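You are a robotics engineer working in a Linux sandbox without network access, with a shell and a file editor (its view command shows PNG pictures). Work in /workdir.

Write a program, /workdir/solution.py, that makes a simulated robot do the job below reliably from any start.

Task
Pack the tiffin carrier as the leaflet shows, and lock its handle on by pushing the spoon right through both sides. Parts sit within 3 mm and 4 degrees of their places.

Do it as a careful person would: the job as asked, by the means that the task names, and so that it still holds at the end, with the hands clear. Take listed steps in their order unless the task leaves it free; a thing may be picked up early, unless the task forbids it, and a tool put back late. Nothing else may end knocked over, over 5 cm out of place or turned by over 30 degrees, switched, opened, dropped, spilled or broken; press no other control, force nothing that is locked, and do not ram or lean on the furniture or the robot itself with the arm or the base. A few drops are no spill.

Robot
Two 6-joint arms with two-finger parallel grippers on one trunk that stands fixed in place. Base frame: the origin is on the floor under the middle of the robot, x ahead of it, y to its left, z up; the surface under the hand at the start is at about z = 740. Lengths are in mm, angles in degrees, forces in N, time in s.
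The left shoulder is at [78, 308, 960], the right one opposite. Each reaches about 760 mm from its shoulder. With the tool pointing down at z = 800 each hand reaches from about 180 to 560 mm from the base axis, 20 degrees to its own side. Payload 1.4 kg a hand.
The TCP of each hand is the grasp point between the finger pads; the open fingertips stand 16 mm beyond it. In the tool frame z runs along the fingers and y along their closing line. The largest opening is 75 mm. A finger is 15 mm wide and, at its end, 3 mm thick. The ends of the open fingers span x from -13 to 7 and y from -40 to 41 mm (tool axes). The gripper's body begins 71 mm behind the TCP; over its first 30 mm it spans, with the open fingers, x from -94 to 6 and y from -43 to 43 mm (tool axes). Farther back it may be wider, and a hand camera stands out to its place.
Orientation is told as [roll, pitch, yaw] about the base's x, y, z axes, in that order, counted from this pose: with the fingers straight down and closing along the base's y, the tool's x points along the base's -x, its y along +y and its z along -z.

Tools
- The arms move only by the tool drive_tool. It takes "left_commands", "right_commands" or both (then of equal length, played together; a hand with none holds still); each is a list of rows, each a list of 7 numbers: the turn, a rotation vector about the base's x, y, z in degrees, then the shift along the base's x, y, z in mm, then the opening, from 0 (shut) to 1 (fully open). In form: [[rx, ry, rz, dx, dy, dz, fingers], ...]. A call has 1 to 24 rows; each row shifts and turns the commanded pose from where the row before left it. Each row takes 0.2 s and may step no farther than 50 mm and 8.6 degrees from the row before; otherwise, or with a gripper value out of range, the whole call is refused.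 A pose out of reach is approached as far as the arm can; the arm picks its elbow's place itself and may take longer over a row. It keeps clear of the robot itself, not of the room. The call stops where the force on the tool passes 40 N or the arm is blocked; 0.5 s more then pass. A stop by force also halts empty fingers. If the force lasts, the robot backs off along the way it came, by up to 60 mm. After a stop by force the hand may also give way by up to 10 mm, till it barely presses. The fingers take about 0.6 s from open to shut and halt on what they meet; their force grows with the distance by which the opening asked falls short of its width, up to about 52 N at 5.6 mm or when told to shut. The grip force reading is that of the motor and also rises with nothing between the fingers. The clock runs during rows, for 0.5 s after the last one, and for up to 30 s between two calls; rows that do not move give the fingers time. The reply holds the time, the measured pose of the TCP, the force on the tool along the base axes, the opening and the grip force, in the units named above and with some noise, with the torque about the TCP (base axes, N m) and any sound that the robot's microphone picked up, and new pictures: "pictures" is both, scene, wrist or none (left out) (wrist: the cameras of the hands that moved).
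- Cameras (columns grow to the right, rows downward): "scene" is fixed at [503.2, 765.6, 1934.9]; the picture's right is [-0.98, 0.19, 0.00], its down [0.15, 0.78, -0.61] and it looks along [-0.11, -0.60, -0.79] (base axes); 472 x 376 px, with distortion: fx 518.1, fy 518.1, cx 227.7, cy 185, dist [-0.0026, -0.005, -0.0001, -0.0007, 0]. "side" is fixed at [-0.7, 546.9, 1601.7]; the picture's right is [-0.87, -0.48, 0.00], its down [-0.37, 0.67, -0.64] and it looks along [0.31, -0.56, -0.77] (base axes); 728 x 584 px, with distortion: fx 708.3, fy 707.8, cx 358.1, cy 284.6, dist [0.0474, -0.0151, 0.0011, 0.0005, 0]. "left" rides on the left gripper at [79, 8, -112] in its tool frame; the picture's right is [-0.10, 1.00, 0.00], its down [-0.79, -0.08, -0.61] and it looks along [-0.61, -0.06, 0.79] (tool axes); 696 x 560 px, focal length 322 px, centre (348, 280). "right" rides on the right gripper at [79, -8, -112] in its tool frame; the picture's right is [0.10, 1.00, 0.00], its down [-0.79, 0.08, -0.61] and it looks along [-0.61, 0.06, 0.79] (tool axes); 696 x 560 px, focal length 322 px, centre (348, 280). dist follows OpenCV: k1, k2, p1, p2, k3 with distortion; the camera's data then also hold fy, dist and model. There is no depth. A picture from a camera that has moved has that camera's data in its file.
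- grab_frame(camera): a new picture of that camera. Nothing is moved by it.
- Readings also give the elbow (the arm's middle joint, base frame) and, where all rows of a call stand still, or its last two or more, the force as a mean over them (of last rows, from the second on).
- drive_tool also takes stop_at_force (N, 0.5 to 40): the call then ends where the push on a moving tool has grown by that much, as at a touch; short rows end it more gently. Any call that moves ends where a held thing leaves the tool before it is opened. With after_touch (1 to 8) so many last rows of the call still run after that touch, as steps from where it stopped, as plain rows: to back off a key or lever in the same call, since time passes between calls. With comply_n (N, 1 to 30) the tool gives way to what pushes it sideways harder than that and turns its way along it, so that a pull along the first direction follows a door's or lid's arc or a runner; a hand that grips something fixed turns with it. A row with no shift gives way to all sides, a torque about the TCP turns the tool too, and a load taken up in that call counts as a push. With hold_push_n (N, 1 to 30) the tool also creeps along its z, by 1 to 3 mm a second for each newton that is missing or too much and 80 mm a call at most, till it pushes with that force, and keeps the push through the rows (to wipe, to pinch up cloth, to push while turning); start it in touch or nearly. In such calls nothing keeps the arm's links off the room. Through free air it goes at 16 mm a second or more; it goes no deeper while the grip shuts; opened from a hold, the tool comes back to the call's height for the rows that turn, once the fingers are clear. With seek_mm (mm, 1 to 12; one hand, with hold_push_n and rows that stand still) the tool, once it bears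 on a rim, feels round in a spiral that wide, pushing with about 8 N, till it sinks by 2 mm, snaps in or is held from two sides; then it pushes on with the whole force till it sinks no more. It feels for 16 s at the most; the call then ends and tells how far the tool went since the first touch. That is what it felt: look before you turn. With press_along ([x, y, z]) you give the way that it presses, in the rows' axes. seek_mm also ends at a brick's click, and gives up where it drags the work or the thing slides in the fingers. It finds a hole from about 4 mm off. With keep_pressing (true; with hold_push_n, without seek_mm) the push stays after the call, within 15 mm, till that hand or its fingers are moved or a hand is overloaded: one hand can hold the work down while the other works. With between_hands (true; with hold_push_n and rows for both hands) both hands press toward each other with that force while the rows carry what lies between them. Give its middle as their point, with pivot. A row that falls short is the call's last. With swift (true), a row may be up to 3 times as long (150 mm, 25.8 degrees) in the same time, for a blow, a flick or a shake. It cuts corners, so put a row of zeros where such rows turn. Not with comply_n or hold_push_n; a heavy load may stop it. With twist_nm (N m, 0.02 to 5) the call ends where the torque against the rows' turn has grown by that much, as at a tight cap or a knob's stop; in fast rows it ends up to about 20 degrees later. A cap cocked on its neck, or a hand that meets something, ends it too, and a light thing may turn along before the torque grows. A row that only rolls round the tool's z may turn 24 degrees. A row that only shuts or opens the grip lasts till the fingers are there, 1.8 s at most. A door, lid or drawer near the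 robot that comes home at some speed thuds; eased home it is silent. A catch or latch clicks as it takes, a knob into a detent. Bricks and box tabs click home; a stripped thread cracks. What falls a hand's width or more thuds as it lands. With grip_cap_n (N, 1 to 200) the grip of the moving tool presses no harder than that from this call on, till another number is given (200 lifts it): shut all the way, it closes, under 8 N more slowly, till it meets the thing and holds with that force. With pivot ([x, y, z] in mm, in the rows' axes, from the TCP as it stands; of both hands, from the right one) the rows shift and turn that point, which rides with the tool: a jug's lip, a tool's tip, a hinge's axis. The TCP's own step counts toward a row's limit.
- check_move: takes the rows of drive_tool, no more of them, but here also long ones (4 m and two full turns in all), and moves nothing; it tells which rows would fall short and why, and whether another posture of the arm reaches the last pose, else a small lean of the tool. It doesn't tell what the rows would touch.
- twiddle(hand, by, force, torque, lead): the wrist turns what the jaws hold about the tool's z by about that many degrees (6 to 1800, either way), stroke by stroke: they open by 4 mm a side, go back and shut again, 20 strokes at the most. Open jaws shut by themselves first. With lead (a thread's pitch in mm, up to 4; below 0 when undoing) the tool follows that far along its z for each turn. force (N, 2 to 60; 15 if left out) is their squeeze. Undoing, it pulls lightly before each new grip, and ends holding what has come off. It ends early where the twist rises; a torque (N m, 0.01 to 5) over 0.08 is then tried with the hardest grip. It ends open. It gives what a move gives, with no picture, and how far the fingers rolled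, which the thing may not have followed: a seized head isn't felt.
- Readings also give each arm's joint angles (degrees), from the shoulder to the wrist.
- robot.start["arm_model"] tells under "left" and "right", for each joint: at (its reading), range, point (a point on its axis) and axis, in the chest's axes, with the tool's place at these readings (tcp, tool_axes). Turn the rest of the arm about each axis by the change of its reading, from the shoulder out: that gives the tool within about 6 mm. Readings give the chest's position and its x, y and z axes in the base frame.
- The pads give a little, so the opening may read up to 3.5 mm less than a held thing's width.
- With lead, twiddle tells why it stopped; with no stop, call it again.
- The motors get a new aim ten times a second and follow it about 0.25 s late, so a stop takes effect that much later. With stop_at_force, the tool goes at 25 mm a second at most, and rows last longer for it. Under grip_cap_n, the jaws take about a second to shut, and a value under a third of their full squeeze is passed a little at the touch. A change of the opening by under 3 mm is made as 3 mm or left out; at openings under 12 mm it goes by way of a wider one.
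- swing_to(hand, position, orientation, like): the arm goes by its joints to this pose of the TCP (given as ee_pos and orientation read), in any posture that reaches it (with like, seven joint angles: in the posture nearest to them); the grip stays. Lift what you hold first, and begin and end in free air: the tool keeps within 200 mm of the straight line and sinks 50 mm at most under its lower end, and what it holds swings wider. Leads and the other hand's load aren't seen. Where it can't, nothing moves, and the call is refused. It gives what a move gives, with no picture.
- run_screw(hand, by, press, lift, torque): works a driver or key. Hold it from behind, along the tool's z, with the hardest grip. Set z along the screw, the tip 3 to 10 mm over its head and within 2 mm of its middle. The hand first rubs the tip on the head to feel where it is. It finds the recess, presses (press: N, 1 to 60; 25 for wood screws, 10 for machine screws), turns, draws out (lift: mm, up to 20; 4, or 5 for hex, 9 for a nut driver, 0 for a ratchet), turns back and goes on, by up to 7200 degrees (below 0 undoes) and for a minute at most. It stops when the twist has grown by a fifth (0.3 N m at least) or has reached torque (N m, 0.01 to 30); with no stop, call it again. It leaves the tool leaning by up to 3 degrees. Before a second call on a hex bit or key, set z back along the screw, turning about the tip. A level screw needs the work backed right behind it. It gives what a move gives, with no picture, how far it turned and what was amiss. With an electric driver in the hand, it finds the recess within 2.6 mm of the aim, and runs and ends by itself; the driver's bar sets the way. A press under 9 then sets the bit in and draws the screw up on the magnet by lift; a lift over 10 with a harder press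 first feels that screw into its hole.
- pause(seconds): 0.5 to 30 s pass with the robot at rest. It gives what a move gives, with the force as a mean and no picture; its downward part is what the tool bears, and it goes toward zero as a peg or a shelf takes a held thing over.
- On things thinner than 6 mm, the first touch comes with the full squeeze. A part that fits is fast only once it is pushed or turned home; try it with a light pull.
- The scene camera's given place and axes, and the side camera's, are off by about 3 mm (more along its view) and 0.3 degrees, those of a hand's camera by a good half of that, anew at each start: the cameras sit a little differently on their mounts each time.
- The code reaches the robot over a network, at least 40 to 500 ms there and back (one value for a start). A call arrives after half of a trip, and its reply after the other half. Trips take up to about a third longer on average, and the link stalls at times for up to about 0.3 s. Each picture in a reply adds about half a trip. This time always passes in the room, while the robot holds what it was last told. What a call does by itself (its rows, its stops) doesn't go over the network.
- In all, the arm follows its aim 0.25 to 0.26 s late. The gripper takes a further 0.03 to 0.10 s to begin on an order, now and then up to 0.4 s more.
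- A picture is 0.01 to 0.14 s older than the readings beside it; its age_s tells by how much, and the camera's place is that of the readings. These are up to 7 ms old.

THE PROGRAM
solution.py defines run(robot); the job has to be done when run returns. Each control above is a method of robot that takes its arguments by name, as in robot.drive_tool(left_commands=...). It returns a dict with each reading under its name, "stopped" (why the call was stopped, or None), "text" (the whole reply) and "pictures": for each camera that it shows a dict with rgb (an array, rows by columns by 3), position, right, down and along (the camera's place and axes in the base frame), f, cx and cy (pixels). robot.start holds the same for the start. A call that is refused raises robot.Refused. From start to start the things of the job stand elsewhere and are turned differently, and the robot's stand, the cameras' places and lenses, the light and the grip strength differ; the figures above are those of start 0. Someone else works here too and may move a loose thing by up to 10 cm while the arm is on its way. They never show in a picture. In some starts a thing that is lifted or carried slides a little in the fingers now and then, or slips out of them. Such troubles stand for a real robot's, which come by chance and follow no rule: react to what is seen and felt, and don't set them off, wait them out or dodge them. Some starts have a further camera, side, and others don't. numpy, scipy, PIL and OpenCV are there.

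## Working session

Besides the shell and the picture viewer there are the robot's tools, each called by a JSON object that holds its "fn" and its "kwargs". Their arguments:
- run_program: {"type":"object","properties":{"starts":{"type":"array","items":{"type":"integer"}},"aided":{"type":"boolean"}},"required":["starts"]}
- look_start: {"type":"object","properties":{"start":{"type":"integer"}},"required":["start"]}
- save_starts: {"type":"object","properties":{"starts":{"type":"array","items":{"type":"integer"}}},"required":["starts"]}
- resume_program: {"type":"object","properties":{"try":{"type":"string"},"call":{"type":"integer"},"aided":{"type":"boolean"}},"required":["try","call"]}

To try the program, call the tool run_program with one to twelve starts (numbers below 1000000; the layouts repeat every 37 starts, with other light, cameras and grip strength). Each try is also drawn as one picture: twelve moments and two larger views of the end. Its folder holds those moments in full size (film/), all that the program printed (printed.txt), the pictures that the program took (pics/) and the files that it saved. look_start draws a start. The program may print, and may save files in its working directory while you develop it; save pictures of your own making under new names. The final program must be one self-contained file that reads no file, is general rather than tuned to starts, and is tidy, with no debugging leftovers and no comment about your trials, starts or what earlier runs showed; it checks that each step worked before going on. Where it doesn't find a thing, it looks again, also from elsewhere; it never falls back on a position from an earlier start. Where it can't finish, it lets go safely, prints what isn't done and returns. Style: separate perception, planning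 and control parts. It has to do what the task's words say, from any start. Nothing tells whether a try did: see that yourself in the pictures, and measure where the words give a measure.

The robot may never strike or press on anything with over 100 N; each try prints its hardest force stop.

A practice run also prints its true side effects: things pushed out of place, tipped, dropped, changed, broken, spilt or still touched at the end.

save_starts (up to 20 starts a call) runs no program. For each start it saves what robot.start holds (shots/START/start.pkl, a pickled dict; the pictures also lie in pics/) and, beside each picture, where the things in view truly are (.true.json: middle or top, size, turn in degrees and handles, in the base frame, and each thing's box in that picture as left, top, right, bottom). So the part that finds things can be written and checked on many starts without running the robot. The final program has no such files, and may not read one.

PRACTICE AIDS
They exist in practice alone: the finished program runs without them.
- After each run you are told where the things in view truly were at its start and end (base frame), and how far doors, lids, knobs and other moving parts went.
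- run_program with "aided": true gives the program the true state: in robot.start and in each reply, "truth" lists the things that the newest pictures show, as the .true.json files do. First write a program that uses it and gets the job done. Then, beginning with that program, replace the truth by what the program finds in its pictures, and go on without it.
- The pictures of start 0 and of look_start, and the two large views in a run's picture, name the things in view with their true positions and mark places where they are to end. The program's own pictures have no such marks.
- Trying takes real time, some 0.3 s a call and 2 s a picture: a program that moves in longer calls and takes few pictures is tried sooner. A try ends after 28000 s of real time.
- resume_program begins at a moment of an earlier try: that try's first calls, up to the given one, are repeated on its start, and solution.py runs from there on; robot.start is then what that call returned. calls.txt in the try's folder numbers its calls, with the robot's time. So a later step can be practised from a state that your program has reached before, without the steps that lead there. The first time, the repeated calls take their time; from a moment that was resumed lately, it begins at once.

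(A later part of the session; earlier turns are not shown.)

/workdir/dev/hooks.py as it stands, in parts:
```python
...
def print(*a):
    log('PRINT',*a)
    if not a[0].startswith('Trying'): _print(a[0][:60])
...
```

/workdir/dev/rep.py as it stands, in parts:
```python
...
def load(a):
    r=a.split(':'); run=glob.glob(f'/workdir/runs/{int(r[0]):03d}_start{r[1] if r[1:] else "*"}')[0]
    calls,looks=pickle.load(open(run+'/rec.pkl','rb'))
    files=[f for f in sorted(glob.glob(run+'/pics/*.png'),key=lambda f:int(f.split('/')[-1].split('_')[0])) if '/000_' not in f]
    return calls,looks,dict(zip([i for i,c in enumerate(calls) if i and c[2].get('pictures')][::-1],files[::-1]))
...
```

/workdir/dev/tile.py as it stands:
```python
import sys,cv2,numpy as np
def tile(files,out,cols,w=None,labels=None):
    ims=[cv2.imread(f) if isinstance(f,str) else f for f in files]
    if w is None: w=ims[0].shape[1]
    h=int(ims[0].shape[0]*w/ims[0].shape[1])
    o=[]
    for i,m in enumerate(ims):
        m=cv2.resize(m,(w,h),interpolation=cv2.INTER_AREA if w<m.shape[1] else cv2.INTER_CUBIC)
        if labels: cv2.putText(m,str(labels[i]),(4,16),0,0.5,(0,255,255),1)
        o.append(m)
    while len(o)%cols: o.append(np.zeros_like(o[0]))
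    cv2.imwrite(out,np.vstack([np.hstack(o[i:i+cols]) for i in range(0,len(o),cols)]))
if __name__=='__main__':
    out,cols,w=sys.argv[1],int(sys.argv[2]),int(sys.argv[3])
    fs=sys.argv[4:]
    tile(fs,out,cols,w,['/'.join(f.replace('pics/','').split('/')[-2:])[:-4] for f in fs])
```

{"fn": "run_program", "kwargs": {"starts": [232,233,234,235,236,237,238,239,240,241,242,243]}}

```text
start 232: the program ran to its end; ended at 907 s after 443 calls; force stops 0; side effects: none; picture: runs/047_start232/film.png
truly, at the start (base frame, mm): tiffin frame middle [464.0, 2.0, 846.0], turned -87.0 degrees; rice tin middle [341.0, 243.0, 762.0], turned -90.0 degrees; spinach tin middle [276.0, -65.0, 762.0], turned 8.0 degrees; bean tin middle [485.0, 152.0, 762.0], turned -91.0 degrees; empty tin middle [394.0, -212.0, 762.0], turned 79.0 degrees; curd cup middle [279.0, -240.0, 753.0], turned 126.0 degrees; pickle cup middle [419.0, -318.0, 753.0], turned -75.0 degrees; tiffin lid middle [301.0, 97.0, 753.0], turned 87.0 degrees; tiffin handle middle [593.0, 230.0, 774.0], turned 101.0 degrees; locking spoon middle [562.0, -182.0, 760.0], turned -97.0 degrees; spoon rest middle [563.0, -170.0, 750.0], turned -97.0 degrees; tiffin leaflet middle [714.0, -87.0, 873.0], turned -89.0 degrees
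truly, at the end (base frame, mm): tiffin frame middle [420.0, -57.0, 846.0], turned -124.0 degrees; rice tin middle [420.0, -56.0, 770.0], turned 127.0 degrees; spinach tin middle [421.0, -56.0, 809.0], turned 112.0 degrees; bean tin middle [420.0, -57.0, 848.0], turned -131.0 degrees; empty tin middle [420.0, -57.0, 887.0], turned 59.0 degrees; curd cup middle [433.0, -37.0, 885.0], turned -109.0 degrees; pickle cup middle [405.0, -78.0, 885.0], turned -20.0 degrees; tiffin lid middle [420.0, -57.0, 917.0], turned 57.0 degrees; tiffin handle middle [421.0, -57.0, 954.0], turned -124.0 degrees; locking spoon middle [412.0, -70.0, 931.0], turned -125.0 degrees; spoon rest middle [563.0, -170.0, 750.0], turned -97.0 degrees
The carrier is packed and its handle is locked on.

start 233: the program ran to its end; ended at 765 s after 358 calls; force stops 0; side effects: none; picture: runs/047_start233/film.png
truly, at the start (base frame, mm): tiffin frame middle [409.0, -141.0, 846.0], turned -109.0 degrees; rice tin middle [286.0, 134.0, 762.0], turned -98.0 degrees; spinach tin middle [240.0, -192.0, 762.0], turned 141.0 degrees; bean tin middle [458.0, 147.0, 762.0], turned 91.0 degrees; empty tin middle [390.0, -303.0, 762.0], turned -98.0 degrees; curd cup middle [245.0, -326.0, 753.0], turned 97.0 degrees; pickle cup middle [488.0, -409.0, 753.0], turned -149.0 degrees; tiffin lid middle [257.0, -22.0, 753.0], turned -94.0 degrees; tiffin handle middle [521.0, -12.0, 774.0], turned -95.0 degrees; locking spoon middle [526.0, -211.0, 760.0], turned -82.0 degrees; spoon rest middle [524.0, -199.0, 750.0], turned -82.0 degrees; tiffin leaflet middle [678.0, -131.0, 873.0], turned -92.0 degrees
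truly, at the end (base frame, mm): tiffin frame middle [410.0, -140.0, 846.0], turned -109.0 degrees; rice tin middle [410.0, -140.0, 770.0], turned -77.0 degrees; spinach tin middle [410.0, -140.0, 809.0], turned -67.0 degrees; bean tin middle [410.0, -140.0, 848.0], turned 77.0 degrees; empty tin middle [409.0, -140.0, 887.0], turned -98.0 degrees; curd cup middle [417.0, -118.0, 885.0], turned -103.0 degrees; pickle cup middle [401.0, -164.0, 885.0], turned -99.0 degrees; tiffin lid middle [410.0, -139.0, 917.0], turned -159.0 degrees; tiffin handle middle [409.0, -139.0, 954.0], turned -109.0 degrees; locking spoon middle [405.0, -156.0, 931.0], turned -109.0 degrees; spoon rest middle [524.0, -199.0, 750.0], turned -82.0 degrees
The carrier is packed and its handle is locked on.

start 234: the program ran to its end; ended at 891 s after 393 calls; force stops 0; side effects: none; picture: runs/047_start234/film.png
truly, at the start (base frame, mm): tiffin frame middle [395.0, -39.0, 846.0], turned 92.0 degrees; rice tin middle [262.0, 229.0, 762.0], turned 47.0 degrees; spinach tin middle [246.0, -114.0, 762.0], turned 161.0 degrees; bean tin middle [495.0, 141.0, 762.0], turned 19.0 degrees; empty tin middle [492.0, -306.0, 762.0], turned -118.0 degrees; curd cup middle [241.0, -235.0, 753.0], turned -9.0 degrees; pickle cup middle [341.0, -288.0, 753.0], turned -104.0 degrees; tiffin lid middle [253.0, 56.0, 753.0], turned -20.0 degrees; tiffin handle middle [454.0, 273.0, 774.0], turned -8.0 degrees; locking spoon middle [534.0, -110.0, 760.0], turned -85.0 degrees; spoon rest middle [533.0, -98.0, 750.0], turned -85.0 degrees; tiffin leaflet middle [683.0, -76.0, 873.0], turned -91.0 degrees
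truly, at the end (base frame, mm): tiffin frame middle [395.0, -38.0, 846.0], turned 63.0 degrees; rice tin middle [396.0, -38.0, 770.0], turned 61.0 degrees; spinach tin middle [395.0, -37.0, 809.0], turned -135.0 degrees; bean tin middle [396.0, -37.0, 848.0], turned -27.0 degrees; empty tin middle [396.0, -37.0, 887.0], turned -78.0 degrees; curd cup middle [406.0, -16.0, 885.0], turned -36.0 degrees; pickle cup middle [384.0, -59.0, 885.0], turned -40.0 degrees; tiffin lid middle [396.0, -37.0, 917.0], turned -77.0 degrees; tiffin handle middle [396.0, -37.0, 954.0], turned 63.0 degrees; locking spoon middle [388.0, -52.0, 931.0], turned -117.0 degrees; spoon rest middle [533.0, -98.0, 750.0], turned -85.0 degrees
The carrier is packed and its handle is locked on.

start 235: the program ran to its end; ended at 991 s after 471 calls; force stops 0; side effects: none; picture: runs/047_start235/film.png
truly, at the start (base frame, mm): tiffin frame middle [411.0, -29.0, 846.0], turned 164.0 degrees; rice tin middle [252.0, 247.0, 762.0], turned -9.0 degrees; spinach tin middle [444.0, -325.0, 762.0], turned -152.0 degrees; bean tin middle [401.0, 180.0, 762.0], turned -100.0 degrees; empty tin middle [384.0, -179.0, 762.0], turned -91.0 degrees; curd cup middle [232.0, -37.0, 753.0], turned -32.0 degrees; pickle cup middle [311.0, -279.0, 753.0], turned -144.0 degrees; tiffin lid middle [242.0, 110.0, 753.0], turned -97.0 degrees; tiffin handle middle [576.0, 234.0, 774.0], turned 22.0 degrees; locking spoon middle [523.0, -113.0, 760.0], turned -86.0 degrees; spoon rest middle [522.0, -100.0, 750.0], turned -86.0 degrees; tiffin leaflet middle [667.0, -64.0, 873.0], turned -92.0 degrees
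truly, at the end (base frame, mm): tiffin frame middle [396.0, -29.0, 846.0], turned -116.0 degrees; rice tin middle [395.0, -29.0, 770.0], turned 4.0 degrees; spinach tin middle [396.0, -29.0, 809.0], turned -97.0 degrees; bean tin middle [396.0, -29.0, 848.0], turned 175.0 degrees; empty tin middle [396.0, -29.0, 887.0], turned -112.0 degrees; curd cup middle [406.0, -8.0, 885.0], turned -44.0 degrees; pickle cup middle [386.0, -51.0, 885.0], turned -79.0 degrees; tiffin lid middle [396.0, -29.0, 917.0], turned -148.0 degrees; tiffin handle middle [397.0, -29.0, 954.0], turned 64.0 degrees; locking spoon middle [389.0, -44.0, 931.0], turned -116.0 degrees; spoon rest middle [522.0, -100.0, 750.0], turned -86.0 degrees
The carrier is packed and its handle is locked on.

start 236: the program ran to its end; ended at 862 s after 436 calls; force stops 0; side effects: none; picture: runs/047_start236/film.png
truly, at the start (base frame, mm): tiffin frame middle [502.0, -61.0, 846.0], turned -99.0 degrees; rice tin middle [393.0, 194.0, 762.0], turned -80.0 degrees; spinach tin middle [350.0, -113.0, 762.0], turned -75.0 degrees; bean tin middle [530.0, 111.0, 762.0], turned -90.0 degrees; empty tin middle [519.0, -229.0, 762.0], turned 17.0 degrees; curd cup middle [452.0, -407.0, 753.0], turned -172.0 degrees; pickle cup middle [368.0, -269.0, 753.0], turned -47.0 degrees; tiffin lid middle [352.0, 52.0, 753.0], turned 175.0 degrees; tiffin handle middle [570.0, 223.0, 774.0], turned -11.0 degrees; locking spoon middle [620.0, -177.0, 760.0], turned -90.0 degrees; spoon rest middle [620.0, -165.0, 750.0], turned -90.0 degrees
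truly, at the end (base frame, mm): tiffin frame middle [412.0, -89.0, 846.0], turned -126.0 degrees; rice tin middle [412.0, -90.0, 770.0], turned 156.0 degrees; spinach tin middle [412.0, -89.0, 809.0], turned -41.0 degrees; bean tin middle [412.0, -89.0, 848.0], turned -136.0 degrees; empty tin middle [412.0, -89.0, 887.0], turned 38.0 degrees; curd cup middle [426.0, -69.0, 885.0], turned -36.0 degrees; pickle cup middle [398.0, -110.0, 885.0], turned -2.0 degrees; tiffin lid middle [412.0, -90.0, 917.0], turned 161.0 degrees; tiffin handle middle [412.0, -89.0, 954.0], turned 54.0 degrees; locking spoon middle [403.0, -103.0, 931.0], turned -126.0 degrees
The carrier is packed and its handle is locked on.

start 237: the program ran to its end; ended at 824 s after 395 calls; force stops 0; side effects: none; picture: runs/047_start237/film.png
truly, at the start (base frame, mm): tiffin frame middle [514.0, -91.0, 846.0], turned -91.0 degrees; rice tin middle [377.0, 125.0, 762.0], turned 39.0 degrees; spinach tin middle [375.0, -238.0, 762.0], turned 68.0 degrees; bean tin middle [535.0, 40.0, 762.0], turned -90.0 degrees; empty tin middle [523.0, -245.0, 762.0], turned -90.0 degrees; curd cup middle [391.0, -450.0, 753.0], turned 132.0 degrees; pickle cup middle [355.0, -359.0, 753.0], turned -82.0 degrees; tiffin lid middle [363.0, -39.0, 753.0], turned 29.0 degrees; tiffin handle middle [591.0, 155.0, 774.0], turned 175.0 degrees; locking spoon middle [620.0, -286.0, 760.0], turned -87.0 degrees; spoon rest middle [619.0, -274.0, 750.0], turned -87.0 degrees
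truly, at the end (base frame, mm): tiffin frame middle [469.0, -121.0, 846.0], turned -131.0 degrees; rice tin middle [470.0, -121.0, 770.0], turned -3.0 degrees; spinach tin middle [470.0, -120.0, 809.0], turned 69.0 degrees; bean tin middle [469.0, -120.0, 848.0], turned -108.0 degrees; empty tin middle [470.0, -119.0, 887.0], turned -41.0 degrees; curd cup middle [484.0, -102.0, 885.0], turned -99.0 degrees; pickle cup middle [453.0, -139.0, 885.0], turned -24.0 degrees; tiffin lid middle [471.0, -120.0, 917.0], turned 7.0 degrees; tiffin handle middle [470.0, -120.0, 954.0], turned -131.0 degrees; locking spoon middle [459.0, -134.0, 931.0], turned -131.0 degrees; spoon rest middle [619.0, -274.0, 750.0], turned -87.0 degrees
Trying again: the spinach tin is not where it was.
The carrier is packed and its handle is locked on.

start 238: the program ran to its end; ended at 848 s after 393 calls; force stops 0; side effects: none; picture: runs/047_start238/film.png
truly, at the start (base frame, mm): tiffin frame middle [453.0, -72.0, 846.0], turned -95.0 degrees; rice tin middle [405.0, 139.0, 762.0], turned 177.0 degrees; spinach tin middle [294.0, -209.0, 762.0], turned -95.0 degrees; bean tin middle [542.0, 97.0, 762.0], turned -166.0 degrees; empty tin middle [432.0, -241.0, 762.0], turned 92.0 degrees; curd cup middle [538.0, -376.0, 753.0], turned 142.0 degrees; pickle cup middle [379.0, -394.0, 753.0], turned -77.0 degrees; tiffin lid middle [311.0, -49.0, 753.0], turned 91.0 degrees; tiffin handle middle [562.0, 202.0, 774.0], turned -9.0 degrees; locking spoon middle [555.0, -110.0, 760.0], turned -90.0 degrees; spoon rest middle [555.0, -98.0, 750.0], turned -90.0 degrees
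truly, at the end (base frame, mm): tiffin frame middle [436.0, -86.0, 846.0], turned -125.0 degrees; rice tin middle [436.0, -87.0, 770.0], turned 143.0 degrees; spinach tin middle [436.0, -86.0, 809.0], turned -109.0 degrees; bean tin middle [436.0, -85.0, 848.0], turned 174.0 degrees; empty tin middle [437.0, -85.0, 887.0], turned 73.0 degrees; curd cup middle [450.0, -67.0, 885.0], turned -163.0 degrees; pickle cup middle [422.0, -105.0, 885.0], turned -31.0 degrees; tiffin lid middle [437.0, -85.0, 917.0], turned 58.0 degrees; tiffin handle middle [436.0, -86.0, 954.0], turned 56.0 degrees; locking spoon middle [427.0, -101.0, 931.0], turned -125.0 degrees; spoon rest middle [555.0, -98.0, 750.0], turned -90.0 degrees
The carrier is packed and its handle is locked on.

start 239: the program ran to its end; ended at 855 s after 425 calls; force stops 0; side effects: none; picture: runs/047_start239/film.png
truly, at the start (base frame, mm): tiffin frame middle [398.0, -142.0, 846.0], turned 99.0 degrees; rice tin middle [242.0, 148.0, 762.0], turned -91.0 degrees; spinach tin middle [238.0, -213.0, 762.0], turned 154.0 degrees; bean tin middle [485.0, 54.0, 762.0], turned -7.0 degrees; empty tin middle [409.0, -286.0, 762.0], turned -96.0 degrees; curd cup middle [530.0, -421.0, 753.0], turned 15.0 degrees; pickle cup middle [335.0, -465.0, 753.0], turned 49.0 degrees; tiffin lid middle [249.0, -65.0, 753.0], turned -92.0 degrees; tiffin handle middle [365.0, 75.0, 774.0], turned -106.0 degrees; locking spoon middle [510.0, -230.0, 760.0], turned -90.0 degrees; spoon rest middle [510.0, -218.0, 750.0], turned -90.0 degrees; tiffin leaflet middle [672.0, -82.0, 873.0], turned -90.0 degrees
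truly, at the end (base frame, mm): tiffin frame middle [396.0, -142.0, 846.0], turned 47.0 degrees; rice tin middle [396.0, -142.0, 770.0], turned -113.0 degrees; spinach tin middle [396.0, -142.0, 809.0], turned -167.0 degrees; bean tin middle [396.0, -142.0, 848.0], turned 41.0 degrees; empty tin middle [396.0, -142.0, 887.0], turned -73.0 degrees; curd cup middle [412.0, -125.0, 885.0], turned 73.0 degrees; pickle cup middle [380.0, -160.0, 885.0], turned 144.0 degrees; tiffin lid middle [396.0, -143.0, 917.0], turned -164.0 degrees; tiffin handle middle [397.0, -142.0, 954.0], turned -133.0 degrees; locking spoon middle [383.0, -156.0, 931.0], turned -132.0 degrees; spoon rest middle [510.0, -218.0, 750.0], turned -90.0 degrees
The carrier is packed and its handle is locked on.

start 240: the program ran to its end; ended at 788 s after 372 calls; force stops 0; side effects: none; picture: runs/047_start240/film.png
truly, at the start (base frame, mm): tiffin frame middle [402.0, -17.0, 846.0], turned -92.0 degrees; rice tin middle [269.0, 224.0, 762.0], turned -7.0 degrees; spinach tin middle [256.0, -87.0, 762.0], turned 167.0 degrees; bean tin middle [400.0, 178.0, 762.0], turned -91.0 degrees; empty tin middle [404.0, -175.0, 762.0], turned -85.0 degrees; curd cup middle [244.0, -310.0, 753.0], turned 171.0 degrees; pickle cup middle [490.0, -307.0, 753.0], turned 75.0 degrees; tiffin lid middle [264.0, 71.0, 753.0], turned 98.0 degrees; tiffin handle middle [656.0, 233.0, 774.0], turned 151.0 degrees; locking spoon middle [529.0, -135.0, 760.0], turned -92.0 degrees; spoon rest middle [529.0, -123.0, 750.0], turned -92.0 degrees; tiffin leaflet middle [675.0, -85.0, 873.0], turned -89.0 degrees
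truly, at the end (base frame, mm): tiffin frame middle [401.0, -17.0, 846.0], turned -92.0 degrees; rice tin middle [402.0, -17.0, 770.0], turned -81.0 degrees; spinach tin middle [401.0, -17.0, 809.0], turned -104.0 degrees; bean tin middle [401.0, -18.0, 848.0], turned -137.0 degrees; empty tin middle [401.0, -17.0, 887.0], turned -85.0 degrees; pickle cup middle [402.0, -41.0, 885.0], turned 165.0 degrees; tiffin lid middle [401.0, -17.0, 917.0], turned 72.0 degrees; tiffin handle middle [402.0, -17.0, 954.0], turned 88.0 degrees; locking spoon middle [402.0, -34.0, 931.0], turned -92.0 degrees; spoon rest middle [529.0, -123.0, 750.0], turned -92.0 degrees
The carrier is packed and its handle is locked on.

start 241: the program ran to its end; ended at 1041 s after 466 calls; force stops 0; side effects: none; picture: runs/047_start241/film.png
truly, at the start (base frame, mm): tiffin frame middle [502.0, -17.0, 846.0], turned -99.0 degrees; rice tin middle [367.0, 237.0, 762.0], turned -73.0 degrees; spinach tin middle [346.0, -198.0, 762.0], turned 3.0 degrees; bean tin middle [546.0, 149.0, 762.0], turned -75.0 degrees; empty tin middle [503.0, -205.0, 762.0], turned -142.0 degrees; curd cup middle [410.0, -329.0, 753.0], turned 32.0 degrees; pickle cup middle [383.0, -35.0, 753.0], turned -176.0 degrees; tiffin lid middle [344.0, 83.0, 753.0], turned -90.0 degrees; tiffin handle middle [647.0, 241.0, 774.0], turned 89.0 degrees; locking spoon middle [639.0, -145.0, 760.0], turned -93.0 degrees; spoon rest middle [640.0, -132.0, 750.0], turned -93.0 degrees
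truly, at the end (base frame, mm): tiffin frame middle [425.0, -60.0, 846.0], turned -124.0 degrees; rice tin middle [425.0, -60.0, 770.0], turned -162.0 degrees; spinach tin middle [426.0, -60.0, 809.0], turned -21.0 degrees; bean tin middle [425.0, -60.0, 848.0], turned -110.0 degrees; empty tin middle [425.0, -59.0, 887.0], turned -172.0 degrees; curd cup middle [439.0, -38.0, 885.0], turned 149.0 degrees; pickle cup middle [412.0, -79.0, 885.0], turned 116.0 degrees; tiffin lid middle [424.0, -59.0, 917.0], turned -102.0 degrees; tiffin handle middle [425.0, -60.0, 954.0], turned -124.0 degrees; locking spoon middle [416.0, -74.0, 931.0], turned -125.0 degrees
Trying again: the rice tin is not where it was.
Trying again: the right hand lost its hold.
The carrier is packed and its handle is locked on.

start 242: the program ran to its end; ended at 983 s after 426 calls; force stops 0; side effects: none; picture: runs/047_start242/film.png
truly, at the start (base frame, mm): tiffin frame middle [415.0, -154.0, 846.0], turned -96.0 degrees; rice tin middle [438.0, 28.0, 762.0], turned -92.0 degrees; spinach tin middle [274.0, -187.0, 762.0], turned -96.0 degrees; bean tin middle [256.0, 117.0, 762.0], turned 90.0 degrees; empty tin middle [229.0, -354.0, 762.0], turned 106.0 degrees; curd cup middle [462.0, -436.0, 753.0], turned -172.0 degrees; pickle cup middle [344.0, -347.0, 753.0], turned 121.0 degrees; tiffin lid middle [259.0, -28.0, 753.0], turned -95.0 degrees; tiffin handle middle [427.0, 144.0, 774.0], turned -8.0 degrees; locking spoon middle [517.0, -288.0, 760.0], turned -93.0 degrees; spoon rest middle [517.0, -276.0, 750.0], turned -93.0 degrees; tiffin leaflet middle [668.0, -170.0, 873.0], turned -88.0 degrees
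truly, at the end (base frame, mm): tiffin frame middle [416.0, -154.0, 846.0], turned -133.0 degrees; rice tin middle [416.0, -154.0, 770.0], turned -55.0 degrees; spinach tin middle [415.0, -154.0, 809.0], turned -58.0 degrees; bean tin middle [416.0, -154.0, 848.0], turned 62.0 degrees; empty tin middle [416.0, -154.0, 887.0], turned -85.0 degrees; pickle cup middle [400.0, -171.0, 885.0], turned -180.0 degrees; tiffin lid middle [416.0, -154.0, 917.0], turned -157.0 degrees; tiffin handle middle [417.0, -154.0, 954.0], turned 47.0 degrees; locking spoon middle [403.0, -167.0, 931.0], turned -133.0 degrees; spoon rest middle [517.0, -276.0, 750.0], turned -93.0 degrees
The carrier is packed and its handle is locked on.

start 243: the program ran to its end; ended at 1027 s after 443 calls; force stops 0; side effects: none; picture: runs/047_start243/film.png
truly, at the start (base frame, mm): tiffin frame middle [438.0, -68.0, 846.0], turned -85.0 degrees; rice tin middle [343.0, 180.0, 762.0], turned -118.0 degrees; spinach tin middle [299.0, -205.0, 762.0], turned 179.0 degrees; bean tin middle [520.0, 89.0, 762.0], turned 105.0 degrees; empty tin middle [443.0, -308.0, 762.0], turned 15.0 degrees; curd cup middle [317.0, -305.0, 753.0], turned -2.0 degrees; pickle cup middle [266.0, -379.0, 753.0], turned 92.0 degrees; tiffin lid middle [277.0, -15.0, 753.0], turned 50.0 degrees; tiffin handle middle [536.0, 217.0, 774.0], turned 19.0 degrees; locking spoon middle [556.0, -127.0, 760.0], turned -90.0 degrees; spoon rest middle [556.0, -114.0, 750.0], turned -90.0 degrees
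truly, at the end (base frame, mm): tiffin frame middle [423.0, -69.0, 846.0], turned -124.0 degrees; rice tin middle [423.0, -69.0, 770.0], turned 109.0 degrees; spinach tin middle [424.0, -69.0, 809.0], turned 173.0 degrees; bean tin middle [424.0, -69.0, 848.0], turned 96.0 degrees; empty tin middle [424.0, -69.0, 887.0], turned 76.0 degrees; curd cup middle [437.0, -49.0, 885.0], turned 124.0 degrees; pickle cup middle [410.0, -89.0, 885.0], turned -123.0 degrees; tiffin lid middle [423.0, -68.0, 917.0], turned 10.0 degrees; tiffin handle middle [424.0, -68.0, 954.0], turned 56.0 degrees; locking spoon middle [413.0, -83.0, 931.0], turned -124.0 degrees; spoon rest middle [556.0, -114.0, 750.0], turned -90.0 degrees
The carrier is packed and its handle is locked on.
```

```bash
cd /workdir && cmp solution.py dev/final_run47.py && python3 - <<'EOF'
import numpy as np
# start: frame xy, spoon-side yaw, rice, spinach, bean, empty, curd, pickle, lid, handle, spoon
D={232:((420,-57),-124,[(420,-56),(421,-56),(420,-57),(420,-57),(433,-37),(405,-78),(420,-57),(421,-57),(412,-70)]),
233:((410,-140),-109,[(410,-140),(410,-140),(410,-140),(409,-140),(417,-118),(401,-164),(410,-139),(409,-139),(405,-156)]),
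234:((395,-38),-117,[(396,-38),(395,-37),(396,-37),(396,-37),(406,-16),(384,-59),(396,-37),(396,-37),(388,-52)]),
235:((396,-29),-116,[(395,-29),(396,-29),(396,-29),(396,-29),(406,-8),(386,-51),(396,-29),(397,-29),(389,-44)]),
236:((412,-89),-126,[(412,-90),(412,-89),(412,-89),(412,-89),(426,-69),(398,-110),(412,-90),(412,-89),(403,-103)]),
237:((469,-121),-131,[(470,-121),(470,-120),(469,-120),(470,-119),(484,-102),(453,-139),(471,-120),(470,-120),(459,-134)]),
238:((436,-86),-125,[(436,-87),(436,-86),(436,-85),(437,-85),(450,-67),(422,-105),(437,-85),(436,-86),(427,-101)]),
239:((396,-142),-133,[(396,-142),(396,-142),(396,-142),(396,-142),(412,-125),(380,-160),(396,-143),(397,-142),(383,-156)]),
240:((401,-17),-92,[(402,-17),(401,-17),(401,-18),(401,-17),None,(402,-41),(401,-17),(402,-17),(402,-34)]),
241:((425,-60),-124,[(425,-60),(426,-60),(425,-60),(425,-59),(439,-38),(412,-79),(424,-59),(425,-60),(416,-74)]),
242:((416,-154),-133,[(416,-154),(415,-154),(416,-154),(416,-154),None,(400,-171),(416,-154),(417,-154),(403,-167)]),
243:((423,-69),-124,[(423,-69),(424,-69),(424,-69),(424,-69),(437,-49),(410,-89),(423,-68),(424,-68),(413,-83)])}
for s,(f,y,P) in D.items():
    u=np.array([np.cos(np.radians(y)),np.sin(np.radians(y))])
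    print(s,[None if p is None else round(float(np.linalg.norm(np.array(p)-f-u*d)),1) for p,d in zip(P,(0,0,0,0,-24,24,0,0,17))])
EOF
python3 - <<'EOF'
import glob,json,numpy as np,sys
sys.path.insert(0,'/workdir/dev')
from tile import tile
out=[]
for s,c in ((240,(400,7,898)),(242,(432,-136,898))):
    best=[]
    for f in sorted(glob.glob(f'/workdir/runs/047_start{s}/pics/*_right.json')+glob.glob(f'/workdir/runs/047_start{s}/pics/*_left.json')):
        d=json.load(open(f)); v=np.array(d['position'])-c; r=np.linalg.norm(v)
        if r<260 and v[2]/r>0.95: best.append(f[:-5]+'.png')
    print(s,[b.split('/')[-1] for b in best]); out+=best
open('/tmp/top.txt','w').write('\n'.join(out))
EOF
grep -n swing runs/047_start241/calls.txt
```

```text
232 [1.0, 1.4, 0.0, 0.0, 0.4, 1.9, 0.0, 1.0, 1.9]
233 [0.0, 0.0, 0.0, 1.0, 1.1, 1.8, 1.0, 1.4, 0.5]
234 [1.0, 1.0, 1.4, 1.4, 0.6, 0.4, 1.4, 1.4, 1.4]
235 [1.0, 0.0, 0.0, 0.0, 0.8, 0.7, 0.0, 1.0, 0.5]
236 [1.0, 0.0, 0.0, 0.0, 0.6, 1.6, 1.0, 0.0, 1.0]
237 [1.0, 1.4, 1.0, 2.2, 1.2, 0.3, 2.2, 1.4, 1.2]
238 [1.0, 0.0, 1.0, 1.4, 0.7, 0.7, 1.4, 0.0, 1.3]
239 [0.0, 0.0, 0.0, 0.0, 0.7, 0.6, 1.0, 1.0, 2.1]
240 [1.0, 0.0, 1.0, 0.0, None, 1.8, 0.0, 1.0, 1.6]
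241 [0.0, 1.0, 0.0, 1.0, 2.2, 1.0, 1.4, 0.0, 0.5]
242 [0.0, 1.0, 0.0, 0.0, None, 0.7, 0.0, 1.0, 1.5]
243 [0.0, 1.0, 1.0, 1.0, 0.6, 0.4, 1.0, 1.4, 0.5]
240 ['215_right.png', '253_right.png']
242 ['289_right.png', '315_right.png']
289:289 639.4 s swing_to
290:290 640.3 s swing_to
```

View /workdir/runs/047_start241/film.png

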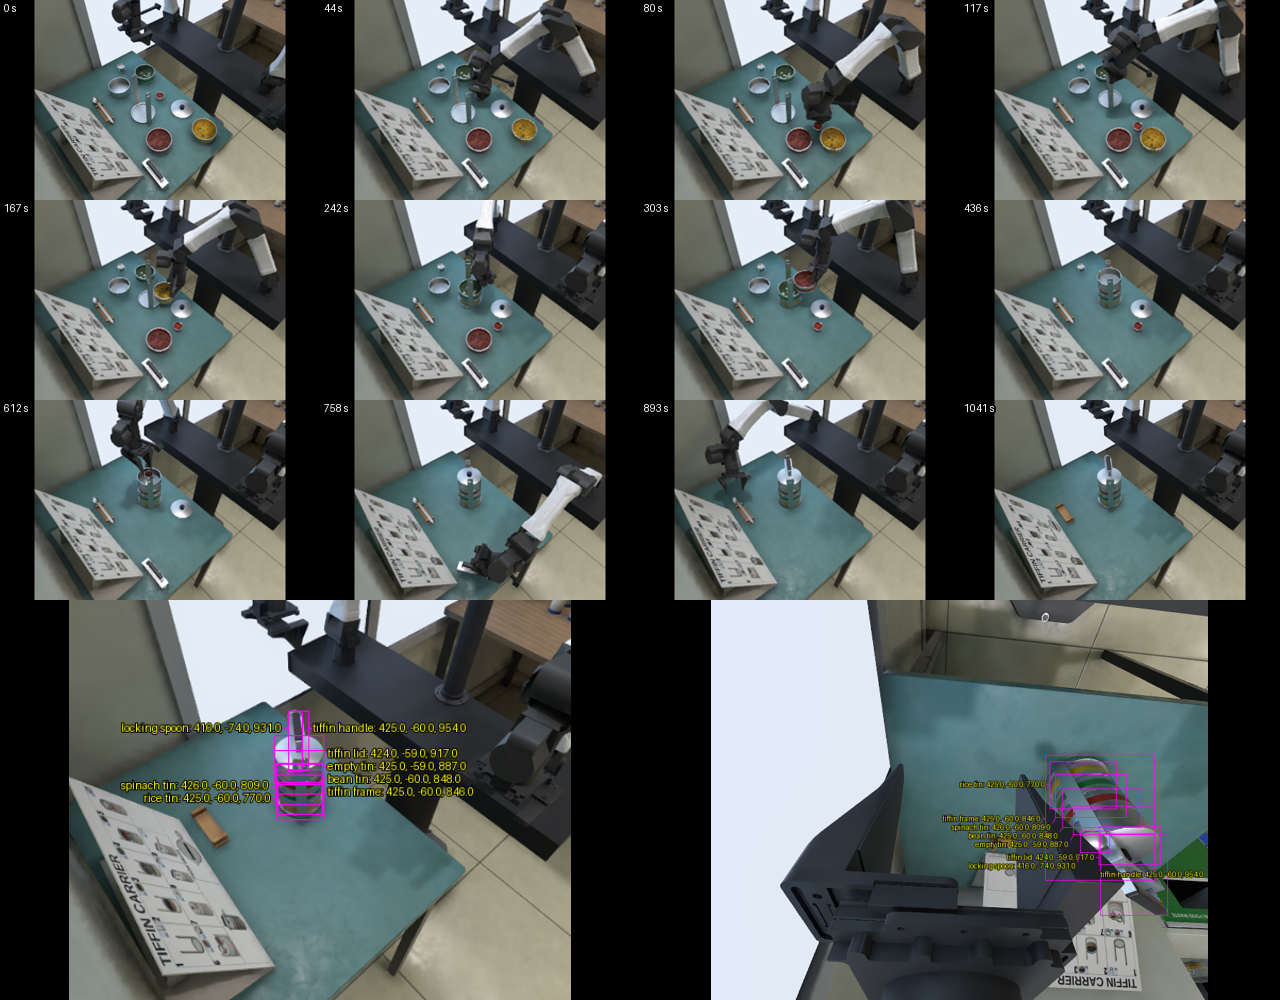

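```bash
cd /workdir && python3 - <<'EOF'
import glob,sys
sys.path.insert(0,'dev')
from tile import tile
r='runs/047_start241'
calls=[l.split() for l in open(r+'/calls.txt')]
g=[int(c[0]) for c in calls if c[-1]=='grab_frame']
files=[f for f in sorted(glob.glob(r+'/pics/*.png'),key=lambda f:int(f.split('/')[-1].split('_')[0])) if '/000_' not in f]
m=dict(zip(g[::-1],files[::-1]))
b=[n for n in g if n<289][-1:]+[n for n in g if n>289][:3]
fs=['runs/047_start240/pics/253_right.png','runs/047_start242/pics/315_right.png']+[m[n] for n in b]
print(b,fs); tile(fs,'/tmp/chk47.png',3,520,[f[9:-4].replace('/pics','') for f in fs])
EOF
```

```text
[284, 294, 298, 300] ['runs/047_start240/pics/253_right.png', 'runs/047_start242/pics/315_right.png', 'runs/047_start241/pics/330_right.png', 'runs/047_start241/pics/341_left.png', 'runs/047_start241/pics/345_right.png', 'runs/047_start241/pics/347_right.png']
```

View /tmp/chk47.png

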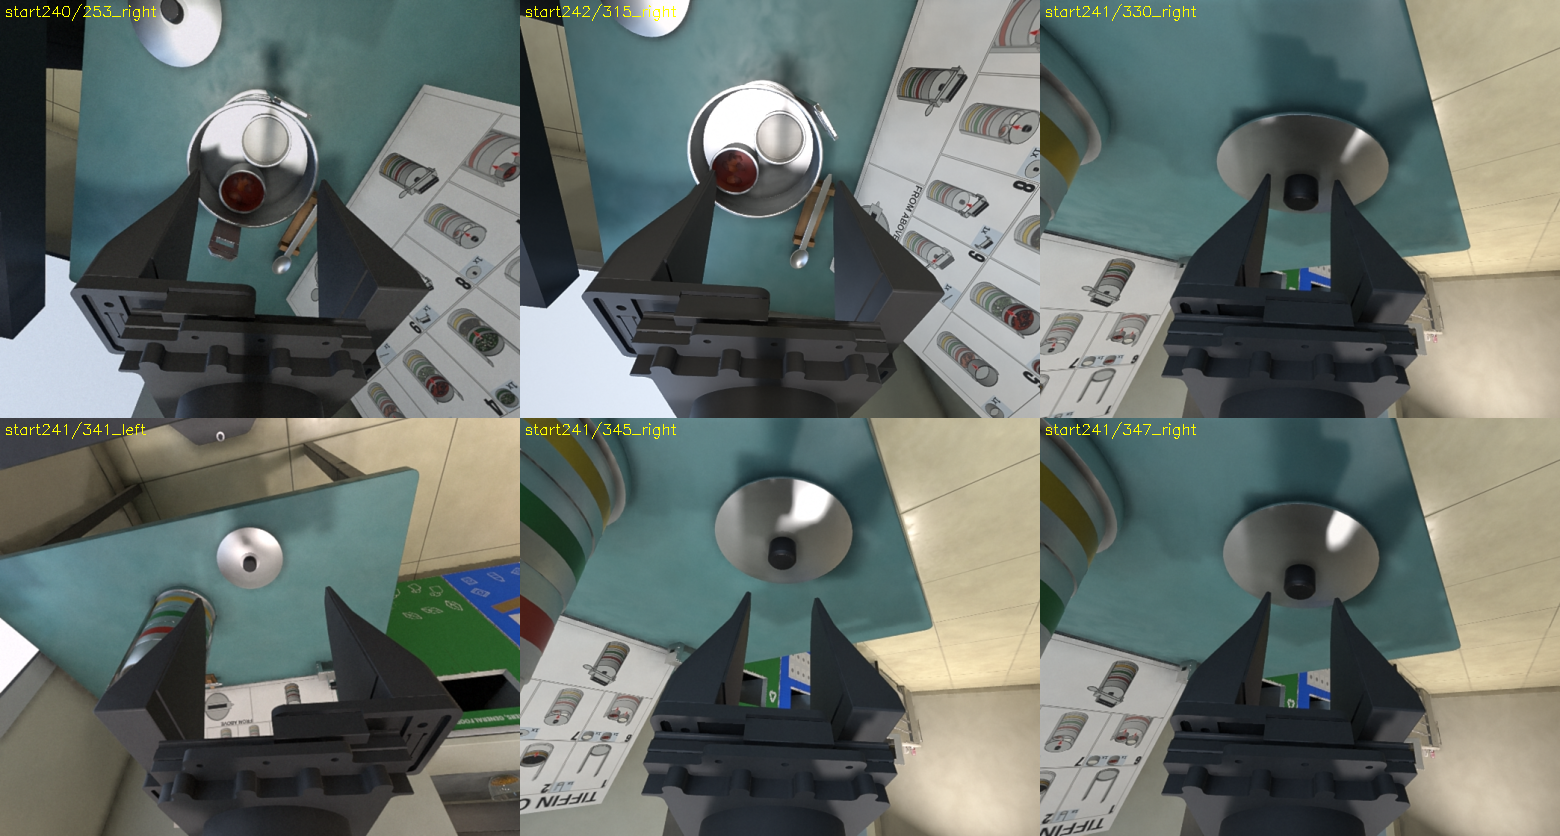

